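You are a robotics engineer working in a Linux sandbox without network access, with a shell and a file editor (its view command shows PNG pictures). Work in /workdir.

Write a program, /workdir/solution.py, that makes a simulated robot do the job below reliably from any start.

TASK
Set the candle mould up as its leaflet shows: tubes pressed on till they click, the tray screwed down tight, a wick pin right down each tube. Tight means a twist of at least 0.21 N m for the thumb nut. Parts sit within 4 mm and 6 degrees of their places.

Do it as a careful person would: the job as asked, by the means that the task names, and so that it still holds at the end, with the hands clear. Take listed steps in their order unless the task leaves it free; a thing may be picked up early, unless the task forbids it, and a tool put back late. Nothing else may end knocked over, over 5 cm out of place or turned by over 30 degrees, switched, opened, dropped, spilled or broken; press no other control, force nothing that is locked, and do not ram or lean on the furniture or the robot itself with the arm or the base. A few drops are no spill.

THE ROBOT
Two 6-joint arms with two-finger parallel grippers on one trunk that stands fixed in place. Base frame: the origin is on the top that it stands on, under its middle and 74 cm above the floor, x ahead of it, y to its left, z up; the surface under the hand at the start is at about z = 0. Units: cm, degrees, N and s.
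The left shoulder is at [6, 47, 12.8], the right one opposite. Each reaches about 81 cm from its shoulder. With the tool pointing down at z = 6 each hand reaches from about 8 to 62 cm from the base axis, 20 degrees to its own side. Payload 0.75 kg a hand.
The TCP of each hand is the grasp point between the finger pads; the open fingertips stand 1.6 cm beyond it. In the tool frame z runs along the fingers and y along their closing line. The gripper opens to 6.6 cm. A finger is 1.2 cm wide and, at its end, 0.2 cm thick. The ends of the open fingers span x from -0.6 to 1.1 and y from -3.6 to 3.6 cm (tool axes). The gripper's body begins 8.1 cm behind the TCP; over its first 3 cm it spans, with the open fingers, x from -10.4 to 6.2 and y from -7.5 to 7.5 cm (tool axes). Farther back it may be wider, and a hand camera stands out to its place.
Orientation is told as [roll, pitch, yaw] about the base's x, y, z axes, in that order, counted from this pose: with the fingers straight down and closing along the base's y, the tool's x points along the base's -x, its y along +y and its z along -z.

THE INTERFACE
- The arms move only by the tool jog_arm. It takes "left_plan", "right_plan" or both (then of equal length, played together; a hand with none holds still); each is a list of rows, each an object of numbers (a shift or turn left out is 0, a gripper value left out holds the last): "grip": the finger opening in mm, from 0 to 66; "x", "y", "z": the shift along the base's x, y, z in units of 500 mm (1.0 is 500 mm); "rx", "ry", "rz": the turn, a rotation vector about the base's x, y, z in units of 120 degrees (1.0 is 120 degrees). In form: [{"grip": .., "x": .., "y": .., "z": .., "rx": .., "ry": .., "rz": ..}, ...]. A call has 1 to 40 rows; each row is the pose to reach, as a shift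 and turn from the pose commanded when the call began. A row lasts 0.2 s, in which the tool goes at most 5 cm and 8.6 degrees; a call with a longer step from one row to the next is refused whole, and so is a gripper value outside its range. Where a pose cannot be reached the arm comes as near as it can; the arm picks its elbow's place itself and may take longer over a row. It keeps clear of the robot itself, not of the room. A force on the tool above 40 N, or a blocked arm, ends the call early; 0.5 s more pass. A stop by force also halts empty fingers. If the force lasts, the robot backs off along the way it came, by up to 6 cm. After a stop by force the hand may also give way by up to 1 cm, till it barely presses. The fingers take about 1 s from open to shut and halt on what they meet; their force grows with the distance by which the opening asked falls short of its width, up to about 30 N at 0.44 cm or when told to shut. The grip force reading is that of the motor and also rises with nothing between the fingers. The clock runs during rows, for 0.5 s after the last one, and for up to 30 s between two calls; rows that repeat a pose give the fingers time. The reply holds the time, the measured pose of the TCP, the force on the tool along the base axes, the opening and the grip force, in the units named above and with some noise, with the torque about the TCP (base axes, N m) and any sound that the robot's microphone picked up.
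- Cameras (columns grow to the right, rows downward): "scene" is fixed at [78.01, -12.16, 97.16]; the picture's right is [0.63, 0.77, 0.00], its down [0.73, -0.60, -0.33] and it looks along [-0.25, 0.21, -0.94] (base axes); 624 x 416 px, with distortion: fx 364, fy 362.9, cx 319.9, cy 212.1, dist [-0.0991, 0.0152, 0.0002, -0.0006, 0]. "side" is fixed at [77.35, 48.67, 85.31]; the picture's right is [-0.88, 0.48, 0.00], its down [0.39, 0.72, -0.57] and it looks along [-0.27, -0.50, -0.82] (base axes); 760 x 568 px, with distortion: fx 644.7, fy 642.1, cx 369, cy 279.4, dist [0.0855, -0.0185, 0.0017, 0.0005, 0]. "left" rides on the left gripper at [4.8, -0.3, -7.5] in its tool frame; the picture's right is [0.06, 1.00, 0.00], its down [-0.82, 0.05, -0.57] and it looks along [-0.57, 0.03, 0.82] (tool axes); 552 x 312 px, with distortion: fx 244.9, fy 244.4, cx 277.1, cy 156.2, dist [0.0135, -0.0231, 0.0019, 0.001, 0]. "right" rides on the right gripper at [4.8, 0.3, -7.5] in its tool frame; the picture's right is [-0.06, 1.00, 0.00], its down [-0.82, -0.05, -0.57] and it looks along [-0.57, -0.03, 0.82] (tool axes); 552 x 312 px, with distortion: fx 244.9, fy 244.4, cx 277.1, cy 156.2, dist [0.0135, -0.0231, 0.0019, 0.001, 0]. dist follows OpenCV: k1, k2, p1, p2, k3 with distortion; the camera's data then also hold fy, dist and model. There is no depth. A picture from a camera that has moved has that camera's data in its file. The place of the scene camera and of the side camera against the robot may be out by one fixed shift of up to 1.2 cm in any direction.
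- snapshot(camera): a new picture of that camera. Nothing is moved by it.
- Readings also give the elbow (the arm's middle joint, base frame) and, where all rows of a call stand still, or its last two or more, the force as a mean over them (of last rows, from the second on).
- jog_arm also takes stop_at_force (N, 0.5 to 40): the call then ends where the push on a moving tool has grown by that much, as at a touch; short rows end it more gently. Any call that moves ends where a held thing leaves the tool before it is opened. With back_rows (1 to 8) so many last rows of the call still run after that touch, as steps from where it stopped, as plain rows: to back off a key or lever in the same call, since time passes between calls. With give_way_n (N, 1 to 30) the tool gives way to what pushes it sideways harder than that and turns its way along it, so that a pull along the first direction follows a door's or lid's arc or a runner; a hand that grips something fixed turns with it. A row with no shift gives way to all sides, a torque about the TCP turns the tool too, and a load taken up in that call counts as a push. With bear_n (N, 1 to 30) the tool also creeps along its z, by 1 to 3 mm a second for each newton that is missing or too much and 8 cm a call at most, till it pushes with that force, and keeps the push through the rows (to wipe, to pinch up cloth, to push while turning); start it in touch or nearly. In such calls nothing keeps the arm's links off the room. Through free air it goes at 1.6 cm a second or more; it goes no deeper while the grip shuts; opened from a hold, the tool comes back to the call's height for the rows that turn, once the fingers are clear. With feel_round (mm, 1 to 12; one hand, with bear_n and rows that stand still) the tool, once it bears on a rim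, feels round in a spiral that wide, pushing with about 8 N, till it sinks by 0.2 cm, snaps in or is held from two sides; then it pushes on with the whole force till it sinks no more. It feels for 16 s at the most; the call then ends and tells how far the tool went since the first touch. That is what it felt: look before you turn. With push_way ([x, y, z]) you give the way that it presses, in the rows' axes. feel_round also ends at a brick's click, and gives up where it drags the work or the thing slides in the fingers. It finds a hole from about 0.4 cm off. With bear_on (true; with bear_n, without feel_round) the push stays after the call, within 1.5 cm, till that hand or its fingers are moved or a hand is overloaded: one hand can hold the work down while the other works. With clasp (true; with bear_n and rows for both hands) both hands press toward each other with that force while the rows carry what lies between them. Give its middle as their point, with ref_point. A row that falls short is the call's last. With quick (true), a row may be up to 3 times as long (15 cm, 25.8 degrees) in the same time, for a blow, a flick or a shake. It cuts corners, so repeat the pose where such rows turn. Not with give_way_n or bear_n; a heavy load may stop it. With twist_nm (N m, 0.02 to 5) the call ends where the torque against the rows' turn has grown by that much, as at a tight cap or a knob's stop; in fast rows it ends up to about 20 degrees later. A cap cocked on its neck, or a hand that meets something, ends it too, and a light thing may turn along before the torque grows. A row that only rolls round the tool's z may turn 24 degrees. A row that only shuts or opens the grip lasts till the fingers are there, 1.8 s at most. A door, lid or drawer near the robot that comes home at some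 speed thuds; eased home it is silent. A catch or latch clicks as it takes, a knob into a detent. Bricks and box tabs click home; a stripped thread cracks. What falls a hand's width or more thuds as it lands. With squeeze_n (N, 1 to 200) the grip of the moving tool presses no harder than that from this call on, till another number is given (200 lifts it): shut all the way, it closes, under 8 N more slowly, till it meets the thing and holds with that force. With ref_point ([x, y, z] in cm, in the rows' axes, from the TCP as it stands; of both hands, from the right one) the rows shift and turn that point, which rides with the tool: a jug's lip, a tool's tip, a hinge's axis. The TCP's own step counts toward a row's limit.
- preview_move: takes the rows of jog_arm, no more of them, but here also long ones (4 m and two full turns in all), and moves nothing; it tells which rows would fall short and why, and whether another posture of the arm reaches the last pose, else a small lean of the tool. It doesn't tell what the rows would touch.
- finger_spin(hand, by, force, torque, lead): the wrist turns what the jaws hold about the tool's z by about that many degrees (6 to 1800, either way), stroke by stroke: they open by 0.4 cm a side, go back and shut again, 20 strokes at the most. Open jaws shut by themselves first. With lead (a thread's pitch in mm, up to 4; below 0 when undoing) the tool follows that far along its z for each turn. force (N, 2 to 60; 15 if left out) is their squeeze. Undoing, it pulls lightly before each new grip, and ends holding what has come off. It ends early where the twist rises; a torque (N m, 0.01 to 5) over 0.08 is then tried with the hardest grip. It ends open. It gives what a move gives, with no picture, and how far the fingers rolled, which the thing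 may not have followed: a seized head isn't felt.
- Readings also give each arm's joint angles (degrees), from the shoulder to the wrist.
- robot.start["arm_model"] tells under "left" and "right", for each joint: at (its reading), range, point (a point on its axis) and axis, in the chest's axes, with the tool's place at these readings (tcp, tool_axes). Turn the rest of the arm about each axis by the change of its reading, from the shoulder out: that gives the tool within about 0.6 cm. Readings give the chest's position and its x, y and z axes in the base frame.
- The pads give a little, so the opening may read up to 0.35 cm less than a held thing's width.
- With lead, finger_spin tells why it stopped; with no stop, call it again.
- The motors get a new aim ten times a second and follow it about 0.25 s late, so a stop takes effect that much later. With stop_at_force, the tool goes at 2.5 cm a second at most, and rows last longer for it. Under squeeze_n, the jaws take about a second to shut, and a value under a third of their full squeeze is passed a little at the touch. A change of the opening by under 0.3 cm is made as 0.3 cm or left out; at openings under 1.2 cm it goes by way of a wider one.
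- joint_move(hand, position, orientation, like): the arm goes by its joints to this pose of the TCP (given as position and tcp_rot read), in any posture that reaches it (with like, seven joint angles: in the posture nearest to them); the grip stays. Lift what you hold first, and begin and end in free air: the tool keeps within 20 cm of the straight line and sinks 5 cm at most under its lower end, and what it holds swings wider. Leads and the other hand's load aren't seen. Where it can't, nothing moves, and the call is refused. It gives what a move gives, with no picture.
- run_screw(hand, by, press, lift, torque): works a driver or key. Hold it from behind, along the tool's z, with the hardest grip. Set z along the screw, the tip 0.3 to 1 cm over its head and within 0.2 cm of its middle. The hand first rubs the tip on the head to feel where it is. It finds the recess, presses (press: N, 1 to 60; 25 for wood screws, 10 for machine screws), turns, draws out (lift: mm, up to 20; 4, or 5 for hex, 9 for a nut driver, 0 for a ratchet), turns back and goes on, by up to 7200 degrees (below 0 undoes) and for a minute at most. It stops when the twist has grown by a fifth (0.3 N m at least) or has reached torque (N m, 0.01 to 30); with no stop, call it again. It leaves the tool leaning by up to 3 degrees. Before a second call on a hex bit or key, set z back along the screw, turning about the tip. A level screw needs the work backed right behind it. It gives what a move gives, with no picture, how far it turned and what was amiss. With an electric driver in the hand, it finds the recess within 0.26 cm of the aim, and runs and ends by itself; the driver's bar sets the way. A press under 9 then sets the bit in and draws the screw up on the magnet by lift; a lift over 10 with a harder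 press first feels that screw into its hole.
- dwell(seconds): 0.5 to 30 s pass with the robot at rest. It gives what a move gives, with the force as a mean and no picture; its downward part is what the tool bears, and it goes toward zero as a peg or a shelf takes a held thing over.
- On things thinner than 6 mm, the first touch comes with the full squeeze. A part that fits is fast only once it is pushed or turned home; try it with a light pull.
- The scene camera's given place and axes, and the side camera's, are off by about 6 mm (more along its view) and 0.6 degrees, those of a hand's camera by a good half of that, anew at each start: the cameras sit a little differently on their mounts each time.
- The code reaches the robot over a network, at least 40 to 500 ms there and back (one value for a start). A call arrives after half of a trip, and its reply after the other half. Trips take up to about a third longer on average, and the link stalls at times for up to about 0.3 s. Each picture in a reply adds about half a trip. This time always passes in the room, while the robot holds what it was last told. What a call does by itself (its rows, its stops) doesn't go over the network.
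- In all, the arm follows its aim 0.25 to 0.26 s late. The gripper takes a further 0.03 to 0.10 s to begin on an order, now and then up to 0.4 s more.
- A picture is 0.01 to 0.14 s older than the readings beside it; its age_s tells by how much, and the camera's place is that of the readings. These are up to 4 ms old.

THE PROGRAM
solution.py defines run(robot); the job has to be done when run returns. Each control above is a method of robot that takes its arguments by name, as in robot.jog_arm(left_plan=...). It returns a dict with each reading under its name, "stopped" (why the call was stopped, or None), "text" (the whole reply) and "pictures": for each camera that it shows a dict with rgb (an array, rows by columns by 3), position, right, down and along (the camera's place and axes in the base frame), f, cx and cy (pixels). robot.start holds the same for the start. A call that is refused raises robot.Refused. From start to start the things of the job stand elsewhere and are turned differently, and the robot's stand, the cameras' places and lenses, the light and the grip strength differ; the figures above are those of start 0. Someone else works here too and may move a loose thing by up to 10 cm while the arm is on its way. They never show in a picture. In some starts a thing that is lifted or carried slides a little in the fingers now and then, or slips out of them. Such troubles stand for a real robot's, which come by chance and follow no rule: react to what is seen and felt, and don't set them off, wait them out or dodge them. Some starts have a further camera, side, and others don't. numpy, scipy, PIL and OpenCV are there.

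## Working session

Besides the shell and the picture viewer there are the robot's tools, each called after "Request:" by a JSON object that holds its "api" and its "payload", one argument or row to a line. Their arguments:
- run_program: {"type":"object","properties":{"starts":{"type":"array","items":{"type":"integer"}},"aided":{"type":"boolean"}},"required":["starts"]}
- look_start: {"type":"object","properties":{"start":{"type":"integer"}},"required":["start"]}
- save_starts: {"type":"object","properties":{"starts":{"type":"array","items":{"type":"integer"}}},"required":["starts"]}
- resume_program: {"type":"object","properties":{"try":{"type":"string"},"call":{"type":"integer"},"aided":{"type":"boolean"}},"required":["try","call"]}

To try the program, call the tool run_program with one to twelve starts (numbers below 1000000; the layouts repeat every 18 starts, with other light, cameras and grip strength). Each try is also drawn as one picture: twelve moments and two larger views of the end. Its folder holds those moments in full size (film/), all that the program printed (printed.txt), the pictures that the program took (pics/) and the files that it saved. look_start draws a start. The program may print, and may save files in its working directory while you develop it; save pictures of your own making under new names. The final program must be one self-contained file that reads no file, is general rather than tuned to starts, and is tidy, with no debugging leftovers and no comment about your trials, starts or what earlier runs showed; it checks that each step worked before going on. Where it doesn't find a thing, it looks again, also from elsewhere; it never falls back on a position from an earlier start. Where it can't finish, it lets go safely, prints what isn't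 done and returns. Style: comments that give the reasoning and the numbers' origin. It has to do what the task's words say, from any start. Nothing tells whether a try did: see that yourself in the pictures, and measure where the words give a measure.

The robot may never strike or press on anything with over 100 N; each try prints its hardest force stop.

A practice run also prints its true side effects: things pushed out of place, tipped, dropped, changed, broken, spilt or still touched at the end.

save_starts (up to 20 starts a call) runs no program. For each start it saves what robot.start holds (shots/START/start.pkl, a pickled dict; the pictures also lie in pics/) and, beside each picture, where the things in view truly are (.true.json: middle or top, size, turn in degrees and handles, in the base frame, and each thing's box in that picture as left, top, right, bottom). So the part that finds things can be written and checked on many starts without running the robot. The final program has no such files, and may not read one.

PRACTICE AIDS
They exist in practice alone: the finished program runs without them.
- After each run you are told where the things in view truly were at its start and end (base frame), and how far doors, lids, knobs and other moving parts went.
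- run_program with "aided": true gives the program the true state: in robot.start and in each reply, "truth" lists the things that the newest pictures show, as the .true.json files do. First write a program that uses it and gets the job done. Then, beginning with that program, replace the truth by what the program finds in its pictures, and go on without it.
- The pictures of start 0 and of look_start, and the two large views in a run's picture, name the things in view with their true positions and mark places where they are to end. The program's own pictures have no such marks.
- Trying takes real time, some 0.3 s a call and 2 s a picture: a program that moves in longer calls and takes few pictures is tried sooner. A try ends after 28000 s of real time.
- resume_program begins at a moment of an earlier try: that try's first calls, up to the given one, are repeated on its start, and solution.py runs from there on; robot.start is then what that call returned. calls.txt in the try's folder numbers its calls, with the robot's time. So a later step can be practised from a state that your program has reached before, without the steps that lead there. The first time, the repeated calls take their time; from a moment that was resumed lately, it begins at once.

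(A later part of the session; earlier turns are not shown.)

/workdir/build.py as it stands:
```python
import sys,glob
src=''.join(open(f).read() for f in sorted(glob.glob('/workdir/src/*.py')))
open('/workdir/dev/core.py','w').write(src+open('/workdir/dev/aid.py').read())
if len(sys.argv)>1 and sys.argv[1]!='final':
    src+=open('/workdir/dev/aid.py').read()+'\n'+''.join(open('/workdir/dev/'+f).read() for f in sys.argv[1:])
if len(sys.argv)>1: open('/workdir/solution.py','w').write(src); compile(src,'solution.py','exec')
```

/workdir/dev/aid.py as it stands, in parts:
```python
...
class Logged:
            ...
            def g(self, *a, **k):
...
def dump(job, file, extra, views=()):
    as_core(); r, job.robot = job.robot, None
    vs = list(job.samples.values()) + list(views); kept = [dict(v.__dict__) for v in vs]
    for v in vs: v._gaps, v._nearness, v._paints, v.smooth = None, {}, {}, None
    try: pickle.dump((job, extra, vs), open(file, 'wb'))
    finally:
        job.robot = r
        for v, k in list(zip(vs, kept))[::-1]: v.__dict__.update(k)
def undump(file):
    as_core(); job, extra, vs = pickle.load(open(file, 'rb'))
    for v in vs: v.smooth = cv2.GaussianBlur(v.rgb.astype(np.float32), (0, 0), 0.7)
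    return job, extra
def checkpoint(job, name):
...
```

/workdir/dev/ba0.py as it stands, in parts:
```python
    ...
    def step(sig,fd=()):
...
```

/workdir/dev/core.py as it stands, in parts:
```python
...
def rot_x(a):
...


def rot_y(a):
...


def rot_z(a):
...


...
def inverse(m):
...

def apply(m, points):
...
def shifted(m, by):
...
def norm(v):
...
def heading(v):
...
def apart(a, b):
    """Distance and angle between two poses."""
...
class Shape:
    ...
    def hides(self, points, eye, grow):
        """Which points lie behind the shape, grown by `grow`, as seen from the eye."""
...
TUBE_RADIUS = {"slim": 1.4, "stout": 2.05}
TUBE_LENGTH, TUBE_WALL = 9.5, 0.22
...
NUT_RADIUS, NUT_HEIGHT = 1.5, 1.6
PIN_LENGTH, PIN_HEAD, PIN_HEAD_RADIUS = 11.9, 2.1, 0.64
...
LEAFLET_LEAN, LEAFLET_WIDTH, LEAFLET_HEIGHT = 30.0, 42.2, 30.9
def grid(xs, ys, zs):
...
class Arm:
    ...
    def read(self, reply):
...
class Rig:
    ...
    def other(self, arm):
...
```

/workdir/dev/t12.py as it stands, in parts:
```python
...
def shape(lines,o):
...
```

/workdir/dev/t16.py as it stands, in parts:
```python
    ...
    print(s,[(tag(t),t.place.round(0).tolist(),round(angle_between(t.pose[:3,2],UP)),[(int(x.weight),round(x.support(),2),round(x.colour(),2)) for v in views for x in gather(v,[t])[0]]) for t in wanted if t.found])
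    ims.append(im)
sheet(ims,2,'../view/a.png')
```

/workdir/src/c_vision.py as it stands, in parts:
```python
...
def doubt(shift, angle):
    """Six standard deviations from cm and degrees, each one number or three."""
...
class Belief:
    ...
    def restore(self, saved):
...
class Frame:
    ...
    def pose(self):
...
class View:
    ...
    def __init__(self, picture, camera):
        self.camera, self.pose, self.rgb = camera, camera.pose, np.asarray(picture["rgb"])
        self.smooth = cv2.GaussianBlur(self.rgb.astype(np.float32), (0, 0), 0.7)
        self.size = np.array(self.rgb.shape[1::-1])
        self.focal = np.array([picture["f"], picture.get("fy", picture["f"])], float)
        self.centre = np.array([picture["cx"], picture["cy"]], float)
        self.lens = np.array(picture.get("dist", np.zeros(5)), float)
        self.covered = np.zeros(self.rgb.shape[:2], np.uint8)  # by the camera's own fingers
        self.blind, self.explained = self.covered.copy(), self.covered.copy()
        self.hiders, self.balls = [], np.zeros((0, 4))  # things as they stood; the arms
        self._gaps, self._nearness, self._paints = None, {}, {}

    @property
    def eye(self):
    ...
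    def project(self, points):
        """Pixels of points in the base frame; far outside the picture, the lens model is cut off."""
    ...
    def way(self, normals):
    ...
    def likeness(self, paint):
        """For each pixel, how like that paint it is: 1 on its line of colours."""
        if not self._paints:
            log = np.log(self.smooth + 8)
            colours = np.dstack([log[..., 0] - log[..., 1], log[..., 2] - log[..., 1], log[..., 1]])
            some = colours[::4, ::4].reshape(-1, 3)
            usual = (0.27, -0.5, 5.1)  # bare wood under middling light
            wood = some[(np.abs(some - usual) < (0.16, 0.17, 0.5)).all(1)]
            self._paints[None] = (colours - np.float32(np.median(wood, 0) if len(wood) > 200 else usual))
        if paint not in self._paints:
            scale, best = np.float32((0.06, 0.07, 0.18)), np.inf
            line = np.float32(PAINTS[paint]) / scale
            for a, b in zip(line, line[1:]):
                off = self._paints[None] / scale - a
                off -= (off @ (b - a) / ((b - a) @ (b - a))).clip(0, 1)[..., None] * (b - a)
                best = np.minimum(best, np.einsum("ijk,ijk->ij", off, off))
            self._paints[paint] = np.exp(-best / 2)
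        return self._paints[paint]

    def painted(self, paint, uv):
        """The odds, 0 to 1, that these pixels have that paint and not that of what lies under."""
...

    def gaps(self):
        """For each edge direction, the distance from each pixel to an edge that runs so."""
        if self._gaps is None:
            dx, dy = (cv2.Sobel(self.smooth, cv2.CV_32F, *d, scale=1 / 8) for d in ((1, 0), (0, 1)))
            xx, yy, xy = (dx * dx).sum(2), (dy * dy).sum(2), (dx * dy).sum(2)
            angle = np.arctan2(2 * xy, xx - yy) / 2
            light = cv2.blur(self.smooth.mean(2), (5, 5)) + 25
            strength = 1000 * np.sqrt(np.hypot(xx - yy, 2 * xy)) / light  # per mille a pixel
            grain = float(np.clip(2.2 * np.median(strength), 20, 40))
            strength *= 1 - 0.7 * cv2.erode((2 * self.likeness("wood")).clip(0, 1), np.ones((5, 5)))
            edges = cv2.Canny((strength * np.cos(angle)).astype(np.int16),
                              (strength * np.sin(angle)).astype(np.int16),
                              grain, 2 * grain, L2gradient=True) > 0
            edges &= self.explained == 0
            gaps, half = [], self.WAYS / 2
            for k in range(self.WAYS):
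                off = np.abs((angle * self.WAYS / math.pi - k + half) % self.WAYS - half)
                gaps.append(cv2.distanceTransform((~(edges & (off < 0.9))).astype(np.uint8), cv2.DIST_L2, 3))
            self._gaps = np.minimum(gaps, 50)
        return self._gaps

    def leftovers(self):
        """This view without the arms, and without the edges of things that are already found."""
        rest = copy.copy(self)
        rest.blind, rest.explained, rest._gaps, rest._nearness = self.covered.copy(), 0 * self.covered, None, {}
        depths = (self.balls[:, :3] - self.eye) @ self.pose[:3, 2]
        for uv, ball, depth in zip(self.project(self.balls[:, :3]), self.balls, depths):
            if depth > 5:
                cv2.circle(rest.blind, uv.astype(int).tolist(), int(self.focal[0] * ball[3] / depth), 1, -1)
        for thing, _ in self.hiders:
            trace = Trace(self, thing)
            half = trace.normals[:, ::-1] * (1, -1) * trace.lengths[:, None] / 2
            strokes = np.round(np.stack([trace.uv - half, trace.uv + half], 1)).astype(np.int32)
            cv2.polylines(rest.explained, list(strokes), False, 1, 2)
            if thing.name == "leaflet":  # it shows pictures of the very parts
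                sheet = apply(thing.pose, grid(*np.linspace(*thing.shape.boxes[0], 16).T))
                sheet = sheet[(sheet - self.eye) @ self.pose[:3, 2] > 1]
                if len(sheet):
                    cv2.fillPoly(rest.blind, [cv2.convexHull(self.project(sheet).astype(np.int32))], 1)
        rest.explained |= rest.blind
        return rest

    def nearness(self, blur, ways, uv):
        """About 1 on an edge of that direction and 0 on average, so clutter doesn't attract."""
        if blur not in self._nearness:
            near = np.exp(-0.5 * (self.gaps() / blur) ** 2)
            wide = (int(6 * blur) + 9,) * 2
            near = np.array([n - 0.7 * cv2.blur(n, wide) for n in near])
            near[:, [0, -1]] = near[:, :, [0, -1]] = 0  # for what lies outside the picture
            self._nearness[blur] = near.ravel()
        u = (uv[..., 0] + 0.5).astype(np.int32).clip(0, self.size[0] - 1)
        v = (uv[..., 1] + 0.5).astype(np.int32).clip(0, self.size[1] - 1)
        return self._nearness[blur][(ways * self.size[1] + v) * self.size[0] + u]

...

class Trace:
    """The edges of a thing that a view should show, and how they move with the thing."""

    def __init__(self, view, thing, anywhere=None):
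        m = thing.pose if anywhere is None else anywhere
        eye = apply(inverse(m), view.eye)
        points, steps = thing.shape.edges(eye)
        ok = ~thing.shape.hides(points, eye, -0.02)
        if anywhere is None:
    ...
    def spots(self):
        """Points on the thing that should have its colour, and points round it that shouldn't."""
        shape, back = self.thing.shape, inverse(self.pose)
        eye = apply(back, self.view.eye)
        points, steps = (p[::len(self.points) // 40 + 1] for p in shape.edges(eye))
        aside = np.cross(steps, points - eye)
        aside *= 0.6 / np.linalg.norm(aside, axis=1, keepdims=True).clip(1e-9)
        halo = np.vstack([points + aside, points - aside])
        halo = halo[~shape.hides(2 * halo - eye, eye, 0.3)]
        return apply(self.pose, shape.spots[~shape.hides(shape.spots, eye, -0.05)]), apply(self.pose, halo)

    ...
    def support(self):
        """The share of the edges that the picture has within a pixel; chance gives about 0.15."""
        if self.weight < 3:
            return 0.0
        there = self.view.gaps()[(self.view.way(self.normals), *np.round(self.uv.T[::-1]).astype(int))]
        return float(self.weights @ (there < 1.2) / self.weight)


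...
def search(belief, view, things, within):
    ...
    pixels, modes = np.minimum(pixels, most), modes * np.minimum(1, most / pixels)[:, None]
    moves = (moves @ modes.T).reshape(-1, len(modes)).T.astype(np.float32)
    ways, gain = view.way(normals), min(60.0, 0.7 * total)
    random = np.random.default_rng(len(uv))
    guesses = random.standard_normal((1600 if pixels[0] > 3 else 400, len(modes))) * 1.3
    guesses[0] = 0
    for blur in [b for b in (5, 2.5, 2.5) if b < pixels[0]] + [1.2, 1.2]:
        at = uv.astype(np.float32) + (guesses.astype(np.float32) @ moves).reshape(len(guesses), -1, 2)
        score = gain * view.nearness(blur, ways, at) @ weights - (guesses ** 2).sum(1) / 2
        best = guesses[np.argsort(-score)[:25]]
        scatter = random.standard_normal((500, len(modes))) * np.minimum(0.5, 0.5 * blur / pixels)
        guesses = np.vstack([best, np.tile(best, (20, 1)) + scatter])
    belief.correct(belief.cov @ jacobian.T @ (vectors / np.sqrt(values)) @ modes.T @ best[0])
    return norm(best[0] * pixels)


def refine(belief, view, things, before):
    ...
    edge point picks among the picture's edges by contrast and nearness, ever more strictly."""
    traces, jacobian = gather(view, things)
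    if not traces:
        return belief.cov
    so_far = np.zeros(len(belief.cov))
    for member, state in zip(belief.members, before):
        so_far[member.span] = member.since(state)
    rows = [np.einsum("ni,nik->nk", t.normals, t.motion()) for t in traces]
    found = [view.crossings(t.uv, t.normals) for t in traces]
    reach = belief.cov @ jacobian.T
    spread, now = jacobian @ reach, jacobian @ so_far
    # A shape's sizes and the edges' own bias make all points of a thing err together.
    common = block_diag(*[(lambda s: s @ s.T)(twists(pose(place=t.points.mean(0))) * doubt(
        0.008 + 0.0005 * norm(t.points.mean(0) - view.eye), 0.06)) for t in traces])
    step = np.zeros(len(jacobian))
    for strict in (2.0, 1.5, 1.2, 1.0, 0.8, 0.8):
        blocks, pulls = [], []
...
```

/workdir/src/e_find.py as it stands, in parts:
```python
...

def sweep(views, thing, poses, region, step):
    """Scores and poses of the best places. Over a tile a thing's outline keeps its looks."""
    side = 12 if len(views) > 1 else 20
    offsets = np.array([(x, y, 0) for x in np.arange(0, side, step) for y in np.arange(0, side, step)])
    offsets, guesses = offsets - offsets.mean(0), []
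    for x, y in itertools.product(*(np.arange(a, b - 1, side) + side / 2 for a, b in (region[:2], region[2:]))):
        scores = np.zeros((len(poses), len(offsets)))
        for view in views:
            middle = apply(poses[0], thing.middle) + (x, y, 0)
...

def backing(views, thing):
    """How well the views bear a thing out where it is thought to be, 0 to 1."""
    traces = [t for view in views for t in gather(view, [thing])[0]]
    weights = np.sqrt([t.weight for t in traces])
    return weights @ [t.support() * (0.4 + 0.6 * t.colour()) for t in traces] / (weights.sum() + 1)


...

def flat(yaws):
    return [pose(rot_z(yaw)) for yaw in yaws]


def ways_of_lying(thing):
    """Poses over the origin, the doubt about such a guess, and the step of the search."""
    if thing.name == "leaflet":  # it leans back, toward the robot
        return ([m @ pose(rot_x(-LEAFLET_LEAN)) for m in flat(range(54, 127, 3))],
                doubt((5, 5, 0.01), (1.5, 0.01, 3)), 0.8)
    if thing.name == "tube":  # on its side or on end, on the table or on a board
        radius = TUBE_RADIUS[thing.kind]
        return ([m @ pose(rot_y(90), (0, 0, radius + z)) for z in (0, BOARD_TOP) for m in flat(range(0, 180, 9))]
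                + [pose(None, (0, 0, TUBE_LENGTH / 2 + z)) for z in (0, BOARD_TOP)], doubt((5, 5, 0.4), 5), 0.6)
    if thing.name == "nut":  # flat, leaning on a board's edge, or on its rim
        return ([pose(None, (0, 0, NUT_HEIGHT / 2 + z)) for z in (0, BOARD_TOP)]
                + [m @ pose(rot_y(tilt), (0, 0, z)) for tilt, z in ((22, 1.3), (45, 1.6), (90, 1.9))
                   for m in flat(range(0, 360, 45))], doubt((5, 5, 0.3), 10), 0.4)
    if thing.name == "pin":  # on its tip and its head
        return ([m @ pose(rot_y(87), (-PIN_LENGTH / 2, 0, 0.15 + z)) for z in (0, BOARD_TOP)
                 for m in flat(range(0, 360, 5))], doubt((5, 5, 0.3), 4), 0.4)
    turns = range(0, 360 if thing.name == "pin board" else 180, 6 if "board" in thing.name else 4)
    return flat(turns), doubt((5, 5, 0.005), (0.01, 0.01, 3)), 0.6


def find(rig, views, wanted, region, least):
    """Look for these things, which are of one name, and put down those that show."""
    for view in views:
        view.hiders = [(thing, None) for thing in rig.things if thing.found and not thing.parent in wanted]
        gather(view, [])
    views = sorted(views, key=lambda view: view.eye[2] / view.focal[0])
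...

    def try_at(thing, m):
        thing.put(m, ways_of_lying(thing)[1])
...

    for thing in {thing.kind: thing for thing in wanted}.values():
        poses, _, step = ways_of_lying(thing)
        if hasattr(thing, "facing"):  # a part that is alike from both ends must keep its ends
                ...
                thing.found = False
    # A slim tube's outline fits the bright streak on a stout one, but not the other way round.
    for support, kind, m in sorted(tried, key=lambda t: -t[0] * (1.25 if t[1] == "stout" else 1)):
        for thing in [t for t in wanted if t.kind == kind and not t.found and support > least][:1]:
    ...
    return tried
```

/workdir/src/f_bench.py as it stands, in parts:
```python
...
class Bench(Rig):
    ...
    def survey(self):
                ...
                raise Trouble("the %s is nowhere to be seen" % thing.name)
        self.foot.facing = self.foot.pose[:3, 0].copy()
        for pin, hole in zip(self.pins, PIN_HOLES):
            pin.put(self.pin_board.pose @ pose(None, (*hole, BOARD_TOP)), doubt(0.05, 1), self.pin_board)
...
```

View /workdir/view/a.png

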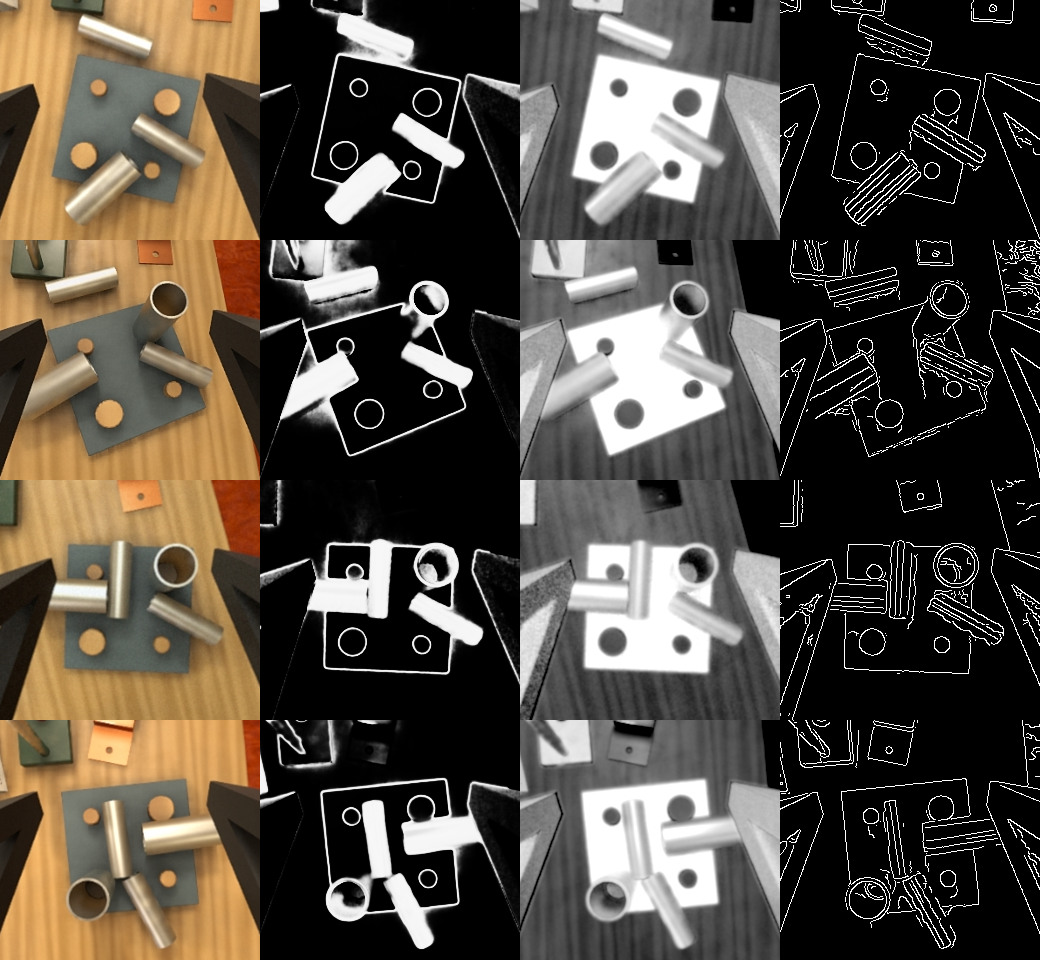

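```bash
cd /workdir; python3 - <<'E'
p='src/c_vision.py'; s=open(p).read()
s=s.replace("self._gaps, self._nearness, self._paints = None, {}, {}\n\n    @property","self._gaps, self._nearness, self._paints = {}, {}, {}\n\n    @property")
i=s.index('    def gaps(self):'); j=s.index('    def leftovers')
s=s[:i]+'''    def relief(self, paint):
        """The picture in which edges are sought, as logarithms, so that shade doesn't weaken
        them. Steel has bright streaks that mimic an outline, so there hue counts far more."""
        shiny = paint == "steel"
        if shiny not in self._paints:
            log = np.log(self.smooth + 25)
            grey = log.mean(2, keepdims=True)
            self._paints[shiny] = 0.25 * grey + 2.5 * (log - grey) if shiny else log
        return self._paints[shiny]

    def gaps(self, paint):
        """For each edge direction, the distance from each pixel to an edge that runs so."""
        shiny = paint == "steel"
        if shiny not in self._gaps:
            dx, dy = (cv2.Sobel(self.relief(paint), cv2.CV_32F, *d, scale=1 / 8) for d in ((1, 0), (0, 1)))
            xx, yy, xy = (dx * dx).sum(2), (dy * dy).sum(2), (dx * dy).sum(2)
            angle = np.arctan2(2 * xy, xx - yy) / 2
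            strength = 1000 * np.sqrt(np.hypot(xx - yy, 2 * xy))  # per mille a pixel
            grain = float(np.clip(2.2 * np.median(strength), 20, 40))
            strength *= 1 - 0.7 * cv2.erode((2 * self.likeness("wood")).clip(0, 1), np.ones((5, 5)))
            edges = cv2.Canny((strength * np.cos(angle)).astype(np.int16),
                              (strength * np.sin(angle)).astype(np.int16),
                              grain, 2 * grain, L2gradient=True) > 0
            edges &= self.explained == 0
            gaps, half = [], self.WAYS / 2
            for k in range(self.WAYS):
                off = np.abs((angle * self.WAYS / math.pi - k + half) % self.WAYS - half)
                gaps.append(cv2.distanceTransform((~(edges & (off < 0.9))).astype(np.uint8), cv2.DIST_L2, 3))
            self._gaps[shiny] = np.minimum(gaps, 50)
        return self._gaps[shiny]

'''+s[j:]
s=s.replace("0 * self.covered, None, {}","0 * self.covered, {}, {}")
i=s.index('    def nearness'); j=s.index('class Trace')
s=s[:i]+'''    def nearness(self, paint, blur, ways, uv):
        """About 1 on an edge of that direction and 0 on average, so clutter doesn't attract."""
        key = paint == "steel", blur
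        if key not in self._nearness:
            near = np.exp(-0.5 * (self.gaps(paint) / blur) ** 2)
            wide = (int(6 * blur) + 9,) * 2
            near = np.array([n - 0.7 * cv2.blur(n, wide) for n in near])
            near[:, [0, -1]] = near[:, :, [0, -1]] = 0  # for what lies outside the picture
            self._nearness[key] = near.ravel()
        u = (uv[..., 0] + 0.5).astype(np.int32).clip(0, self.size[0] - 1)
        v = (uv[..., 1] + 0.5).astype(np.int32).clip(0, self.size[1] - 1)
        return self._nearness[key][(ways * self.size[1] + v) * self.size[0] + u]

    def crossings(self, paint, uv, normals):
        """Offsets and contrasts of the four clearest edges within 5 pixels along each normal.
        These are taken from the plain picture, as logarithms would draw them to the dark side."""
        steps = np.arange(-6, 6.1, 0.5)
        profile = 0
        for aside in (-1, 0, 1):
            at = (uv + aside * normals[:, ::-1] * (1, -1))[:, None] + steps[:, None] * normals[:, None]
            profile = profile + cv2.remap(self.smooth, at.astype(np.float32), None, cv2.INTER_CUBIC,
                                          borderMode=cv2.BORDER_REPLICATE) / 3
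        change = (profile[:, 2:] - profile[:, :-2]) / (cv2.blur(profile, (9, 1))[:, 1:-1].clip(0) + 25)
        if paint == "steel":
            change = 2.5 * change - 2.25 * change.mean(2, keepdims=True)
        slope = np.linalg.norm(change, axis=2)
        a, b, c = slope[:, :-2], slope[:, 1:-1], slope[:, 2:]
        peak = (b > a) & (b >= c)
        offsets = steps[2:-2] + peak * 0.25 * (a - c) / (a - 2 * b + c).clip(None, -1e-6)
        best = np.argsort(-peak.astype(float) * b, 1)[:, :4]
        return np.take_along_axis(offsets, best, 1), np.take_along_axis(peak * b, best, 1)


'''+s[j:]
s=s.replace('''        change = (profile[:, 2:] - profile[:, :-2]) / (cv2.blur(profile, (9, 1))[:, 1:-1].clip(0) + 25)
        if paint == "steel":
            change = 2.5 * change - 2.25 * change.mean(2, keepdims=True)
        slope = np.linalg.norm(change, axis=2)
''','''        light = cv2.blur(profile, (9, 1))[:, 1:-1].clip(0) + 25
        change = profile[:, 2:] - profile[:, :-2]
        if paint == "steel":
            change = 2.5 * change - 2.25 * light * (change / light).mean(2, keepdims=True)
        slope, light = np.linalg.norm(change, axis=2), light.mean(2)[:, 1:-1]
''').replace('''        best = np.argsort(-peak.astype(float) * b, 1)[:, :4]
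        return np.take_along_axis(offsets, best, 1), np.take_along_axis(peak * b, best, 1)''','''        contrast = peak * b / light
        best = np.argsort(-contrast, 1)[:, :4]
        return np.take_along_axis(offsets, best, 1), np.take_along_axis(contrast, best, 1)''')
s=s.replace("there = self.view.gaps()[(self.view.way(self.normals), *np.round(self.uv.T[::-1]).astype(int))]","at = self.view.way(self.normals), *np.round(self.uv.T[::-1]).astype(int)\n        there = self.view.gaps(self.thing.shape.paint)[at]")
s=s.replace("view.nearness(blur, ways, at)","view.nearness(traces[0].thing.shape.paint, blur, ways, at)")
s=s.replace("view.crossings(t.uv, t.normals)","view.crossings(t.thing.shape.paint, t.uv, t.normals)")
s=s.replace("aside *= 0.6 / np.linalg","off = 0.2 + 1.5 * norm(eye) / self.view.focal[0]  # beyond the blur of the outline\n        aside *= off / np.linalg").replace("halo = halo[~shape.hides(2 * halo - eye, eye, 0.3)]","halo = halo[~shape.hides(2 * halo - eye, eye, off / 2)]")
open(p,'w').write(s)

p='src/e_find.py'; s=open(p).read()
i=s.index('def sweep'); j=s.index('def backing')
s=s[:i]+'''def ground(rig, thing, places):
    """The height of what a thing would rest on at these places; NaN under the leaflet."""
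    height = np.zeros(len(places))
    for under in rig.things:
        if under.found and under is not thing and under.shape.boxes and under.parent is None:
            x, y, z = apply(inverse(under.pose), places).T
            corner = under.shape.boxes[0][1]
            if under.name == "leaflet":  # its flap reaches 20 cm back
                height[(np.abs(x) < corner[0] + 1) & (0 < y) & (np.hypot(y, z) < 21)] = np.nan
            elif not thing.shape.boxes:
                height[(np.abs(x) < corner[0]) & (np.abs(y) < corner[1])] += corner[2]
    return height


def sweep(rig, views, thing, poses, region, step):
    """Scores and poses of the best places. Over a tile a thing's outline keeps its looks."""
    side, paint, guesses = 12 if len(views) > 1 else 20, thing.shape.paint, []
    tile = grid(np.arange(0, side, step), np.arange(0, side, step), [0])
    for x, y in itertools.product(*(np.arange(a, b - 1, side) + side / 2 for a, b in (region[:2], region[2:]))):
        offsets = tile - tile.mean(0)
        offsets[:, 2] = ground(rig, thing, offsets + (x, y, 0))
        offsets = offsets[np.isfinite(offsets[:, 2])]
        scores = np.zeros((len(poses), len(offsets)))
        for view in views:
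            middle = apply(poses[0], thing.middle) + (x, y, 0)
            depth, at = (middle - view.eye) @ view.pose[:3, 2], view.project(middle + offsets)
            if depth < 8 or not ((at > -20) & (at < view.size + 20)).all(1).any():
                continue
            moves = (at - view.project(middle)).astype(np.float32)[:, None]
            blur = min((1.2, 2.5, 5), key=lambda b: abs(b - 0.7 * step * view.focal[0] / depth))
            for score, m in zip(scores, poses):
                trace = Trace(view, thing, shifted(m, (x, y, 0)))
                if trace.weight > 3:
                    pick = np.searchsorted(np.cumsum(trace.weights), (np.arange(48) + 0.5) / 48 * trace.weight)
                    score += view.nearness(paint, blur, view.way(trace.normals[pick]),
                                           trace.uv[pick].astype(np.float32) + moves).mean(1)
                    for sign, spots in zip((0.8, -0.8), trace.spots()):
                        at = view.project(spots[::len(spots) // 24 + 1]).astype(np.float32) + moves
                        score += sign * view.painted(paint, at).sum(1) / max(1, at.shape[1])
        for k in np.argsort(-scores, axis=None)[:100]:
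            which, where = divmod(k, len(offsets))
            guesses.append((scores[which, where], shifted(poses[which], offsets[where] + (x, y, 0))))
    kept = []
    for score, m in sorted(guesses, key=lambda g: -g[0])[:600]:  # of near guesses, two unlike ones
        close = [other for _, other in kept if norm(other[:3, 3] - m[:3, 3]) < 0.7 * thing.radius + 0.8]
        if len(close) < 2 and all(apart(m, other) > (1.2, 0) or apart(m, other)[1] > 20 for other in close):
            kept.append((score, m))
    return [m for score, m in kept if score > 0.3 * kept[0][0]]


'''+s[j:]
i=s.index('def flat('); j=s.index('def find(')
s=s[:i]+'''def ways_of_lying(thing):
    """Groups of poses over the origin, the doubt about such a guess, and the search's step."""
    def round_about(yaws, tilt=0, x=0.0, z=0.0):
        return [pose(rot_z(yaw)) @ pose(rot_y(tilt), (x, 0, z)) for yaw in yaws]

    if thing.name == "leaflet":  # it leans back, toward the robot
        return ([[m @ pose(rot_x(-LEAFLET_LEAN)) for m in round_about(range(54, 127, 3))]],
                doubt((5, 5, 0.01), (1.5, 0.01, 3)), 0.8)
    if thing.name == "tube":  # on its side or on end
        return ([round_about(range(0, 180, 6), 90, z=TUBE_RADIUS[thing.kind]), round_about([0], z=TUBE_LENGTH / 2)],
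                doubt((5, 5, 0.2), (3, 3, 5)), 0.5)
    if thing.name == "nut":  # flat; leaning on a board's edge, or on its rim
        return ([round_about([0], z=NUT_HEIGHT / 2),
                 [m for tilt, z in ((22, 1.1), (45, 1.5), (90, 1.5)) for m in round_about(range(0, 360, 30), tilt, z=z)]],
                doubt((5, 5, 0.3), 8), 0.4)
    if thing.name == "pin":  # on its tip and its head
        return [round_about(range(0, 360, 4), 87, -PIN_LENGTH / 2, 0.15)], doubt((5, 5, 0.2), (3, 3, 4)), 0.4
    yaws = range(0, 360 if thing.name == "pin board" else 180, 6 if "board" in thing.name else 4)
    if thing.name == "foot" and thing.pose[:3, 3].any():  # its seats keep their ends
        yaws = np.arange(-88, 90, 4) + heading(thing.pose[:, 0])
    return [round_about(yaws)], doubt((5, 5, 0.005), (0.01, 0.01, 3)), 0.6


'''+s[j:]
i=s.index('        poses, _, step = ways_of_lying'); j=s.index('    # A slim tube')
s=s[:i]+'''        groups, _, step = ways_of_lying(thing)
        for poses in groups:
            for m in sweep(rig, rest, thing, poses, region, step)[:3 + (len(wanted) if len(poses) > 1 else 0)]:
                try_at(thing, m)
                tried.append((backing(views, thing), thing.kind, thing.pose))
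                rig.belief.restore(saved)
                thing.found = False
'''+s[j:]
s=s.replace('''    # A slim tube's outline fits the bright streak on a stout one, but not the other way round.
''','').replace(''' * (1.25 if t[1] == "stout" else 1)''','')
open(p,'w').write(s)
p='src/f_bench.py'; s=open(p).read()
s=s.replace("        self.foot.facing = self.foot.pose[:3, 0].copy()\n","")
open(p,'w').write(s)
p='dev/aid.py'; s=open(p).read()
s=s.replace("v._paints, v.smooth = None, {}, {}, None","v._paints, v.smooth = {}, {}, {}, None").replace("v.smooth = cv2.GaussianBlur(v.rgb.astype(np.float32), (0, 0), 0.7)\n    return","v.smooth = cv2.GaussianBlur(v.rgb.astype(np.float32), (0, 0), 0.7); v._gaps = {}\n    return")
open(p,'w').write(s)
E
python3 build.py; cd dev; export OMP_NUM_THREADS=1; python3 t15.py tube no > /tmp/a & python3 t15.py nut no > /tmp/b; wait; cat /tmp/a /tmp/b
```

```text
Traceback (most recent call last):
  File "/workdir/dev/t15.py", line 17, in <module>
    tried=core._find(job,views,wanted,region,.25)
  File "/workdir/dev/core.py", line 1329, in find
    for m in sweep(rig, rest, thing, poses, region, step)[:3 + (len(wanted) if len(poses) > 1 else 0)]:
             ~~~~~^^^^^^^^^^^^^^^^^^^^^^^^^^^^^^^^^^^^^^^
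  File "/workdir/dev/core.py", line 1261, in sweep
    score += view.nearness(paint, blur, view.way(trace.normals[pick]),
             ~~~~~~~~~~~~~^^^^^^^^^^^^^^^^^^^^^^^^^^^^^^^^^^^^^^^^^^^^
  File "/workdir/dev/core.py", line 661, in nearness
    near = np.exp(-0.5 * (self.gaps(paint) / blur) ** 2)
                          ~~~~~~~~~^^^^^^^
  File "/workdir/dev/core.py", line 624, in gaps
    strength *= 1 - 0.7 * cv2.erode((2 * self.likeness("wood")).clip(0, 1), np.ones((5, 5)))
                                         ~~~~~~~~~~~~~^^^^^^^^
  File "/workdir/dev/core.py", line 590, in likeness
    off = self._paints[None] / scale - a
          ~~~~~~~~~~~~^^^^^^
KeyError: None
Traceback (most recent call last):
  File "/workdir/dev/t15.py", line 17, in <module>
    tried=core._find(job,views,wanted,region,.25)
  File "/workdir/dev/core.py", line 1329, in find
    for m in sweep(rig, rest, thing, poses, region, step)[:3 + (len(wanted) if len(poses) > 1 else 0)]:
             ~~~~~^^^^^^^^^^^^^^^^^^^^^^^^^^^^^^^^^^^^^^^
  File "/workdir/dev/core.py", line 1261, in sweep
    score += view.nearness(paint, blur, view.way(trace.normals[pick]),
             ~~~~~~~~~~~~~^^^^^^^^^^^^^^^^^^^^^^^^^^^^^^^^^^^^^^^^^^^^
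  File "/workdir/dev/core.py", line 661, in nearness
    near = np.exp(-0.5 * (self.gaps(paint) / blur) ** 2)
                          ~~~~~~~~~^^^^^^^
  File "/workdir/dev/core.py", line 624, in gaps
    strength *= 1 - 0.7 * cv2.erode((2 * self.likeness("wood")).clip(0, 1), np.ones((5, 5)))
                                         ~~~~~~~~~~~~~^^^^^^^^
  File "/workdir/dev/core.py", line 590, in likeness
    off = self._paints[None] / scale - a
          ~~~~~~~~~~~~^^^^^^
KeyError: None
```

```bash
cd /workdir; sed -i 's/        if not self._paints:/        if None not in self._paints:/' src/c_vision.py; python3 build.py; cd dev; export OMP_NUM_THREADS=1; python3 t15.py tube no > /tmp/a 2>&1 & python3 t15.py nut no > /tmp/b 2>&1; wait; tail -20 /tmp/a /tmp/b 2>/dev/null || (tail -n 20 /tmp/a; tail -n 20 /tmp/b)
```

```text
1 3 ['slim 0.62', 'stout 0.52', 'slim 0.34', 'slim 0.37 BAD14'] 4s
1 2 ['slim 0.64', 'stout 0.53', 'stout 0.44'] 4s
1 2 ['slim 0.45', 'stout 0.51'] 3s
12 4 ['slim 0.51', 'stout 0.40', 'slim 0.51', 'stout 0.39'] 4s
12 2 ['slim 0.33 BAD7', 'slim 0.37'] 3s
12 3 ['slim 0.44', 'stout 0.40', 'stout 0.36'] 4s
17 4 ['slim 0.61', 'stout 0.48', 'slim 0.58', 'stout 0.41'] 4s
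17 3 ['slim 0.52', 'stout 0.46', 'slim 0.52'] 3s
17 4 ['slim 0.51', 'stout 0.51', 'slim 0.44', 'stout 0.44'] 4s
4 4 ['slim 0.56', 'stout 0.41', 'slim 0.48', 'slim 0.49 BAD14'] 4s
4 2 ['slim 0.45', 'stout 0.47'] 3s
4 2 ['slim 0.54', 'stout 0.56'] 4s
5 3 ['slim 0.40', 'stout 0.64', 'stout 0.43'] 4s
5 2 ['slim 0.44', 'stout 0.64'] 3s
5 3 ['slim 0.46', 'stout 0.64', 'stout 0.49'] 4s
8 4 ['slim 0.58', 'stout 0.44', 'slim 0.39', 'stout 0.41'] 4s
8 3 ['slim 0.53 BAD7', 'slim 0.47', 'slim 0.36'] 3s
8 2 ['slim 0.61', 'stout 0.43'] 4s
1 2 ['nut 0.57/2', 'nut 0.46/14'] 2s
1 2 ['nut 0.51/10', 'nut 0.48/10'] 2s
1 1 ['nut 0.55/3'] 2s
12 2 ['nut 0.58/2', 'nut 0.50/41'] 2s
17 2 ['nut 0.57/2', 'nut 0.55/6'] 2s
17 1 ['nut 0.71/9', 'nut 0.61/3', 'nut 0.62/3'] 2s
4 2 ['nut 0.68 BAD2/5', 'nut 0.61 BAD2/4'] 2s
5 2 ['nut 0.67/4', 'nut 0.45 BAD2/20'] 2s
8 2 ['nut 0.72/6', 'nut 0.51/8'] 2s
8 0 [] 2s
8 2 ['nut 0.73/8', 'nut 0.46/41'] 2s
```

```bash
cd /workdir/dev; sed -i 's/for s,k in .*:/for s,k in ((1,0),(4,0),(8,1),(5,0)):/; s/    ims.append(im)/    u=views[0].project(job.tube_board.place).astype(int).clip((130,110),(420,200)); ims.append(overlay(views[0],wanted,2)[2*u[1]-220:2*u[1]+220,2*u[0]-260:2*u[0]+260])/' t16.py; python3 t16.py | sed 's/np.float[0-9]*//g'
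```

```text
1 [('slim', [56.0, -25.0, 2.0], 91, [(84, 0.83, (0.7)), (35, 0.73, (0.79))]), ('stout', [49.0, -31.0, 3.0], 94, [(105, 0.77, (0.68)), (48, 0.54, (0.7))]), ('slim', [49.0, -12.0, 2.0], 87, [(84, 0.57, (0.41)), (37, 0.51, (0.45))]), ('slim', [70.0, -21.0, 2.0], 90, [(10, 0.67, (0.68)), (38, 0.47, (0.5))])]
4 [('slim', [60.0, -22.0, 2.0], 92, [(77, 0.87, (0.7)), (40, 0.61, (0.53))]), ('stout', [57.0, -17.0, 6.0], 0, [(114, 0.78, (0.21)), (47, 0.7, (0.45))]), ('slim', [48.0, -10.0, 1.0], 92, [(67, 0.86, (0.38)), (38, 0.55, (0.74))]), ('slim', [44.0, -24.0, 2.0], 83, [(70, 0.86, (0.57)), (37, 0.52, (0.54))])]
8 [('slim', [47.0, -28.0, 2.0], 88, [(71, 0.83, (0.55)), (41, 0.65, (0.62))]), ('slim', [59.0, -33.0, 2.0], 89, [(10, 0.83, (0.37)), (43, 0.68, (0.58))]), ('slim', [49.0, -23.0, 2.0], 86, [(62, 0.56, (0.55)), (41, 0.46, (0.63))])]
5 [('slim', [50.0, -20.0, 2.0], 91, [(44, 0.63, (0.67)), (42, 0.49, (0.52))]), ('stout', [53.0, -28.0, 3.0], 89, [(73, 0.82, (0.7)), (52, 0.82, (0.71))]), ('stout', [61.0, -22.0, 6.0], 0, [(106, 0.78, (0.06)), (50, 0.82, (0.61))])]
```

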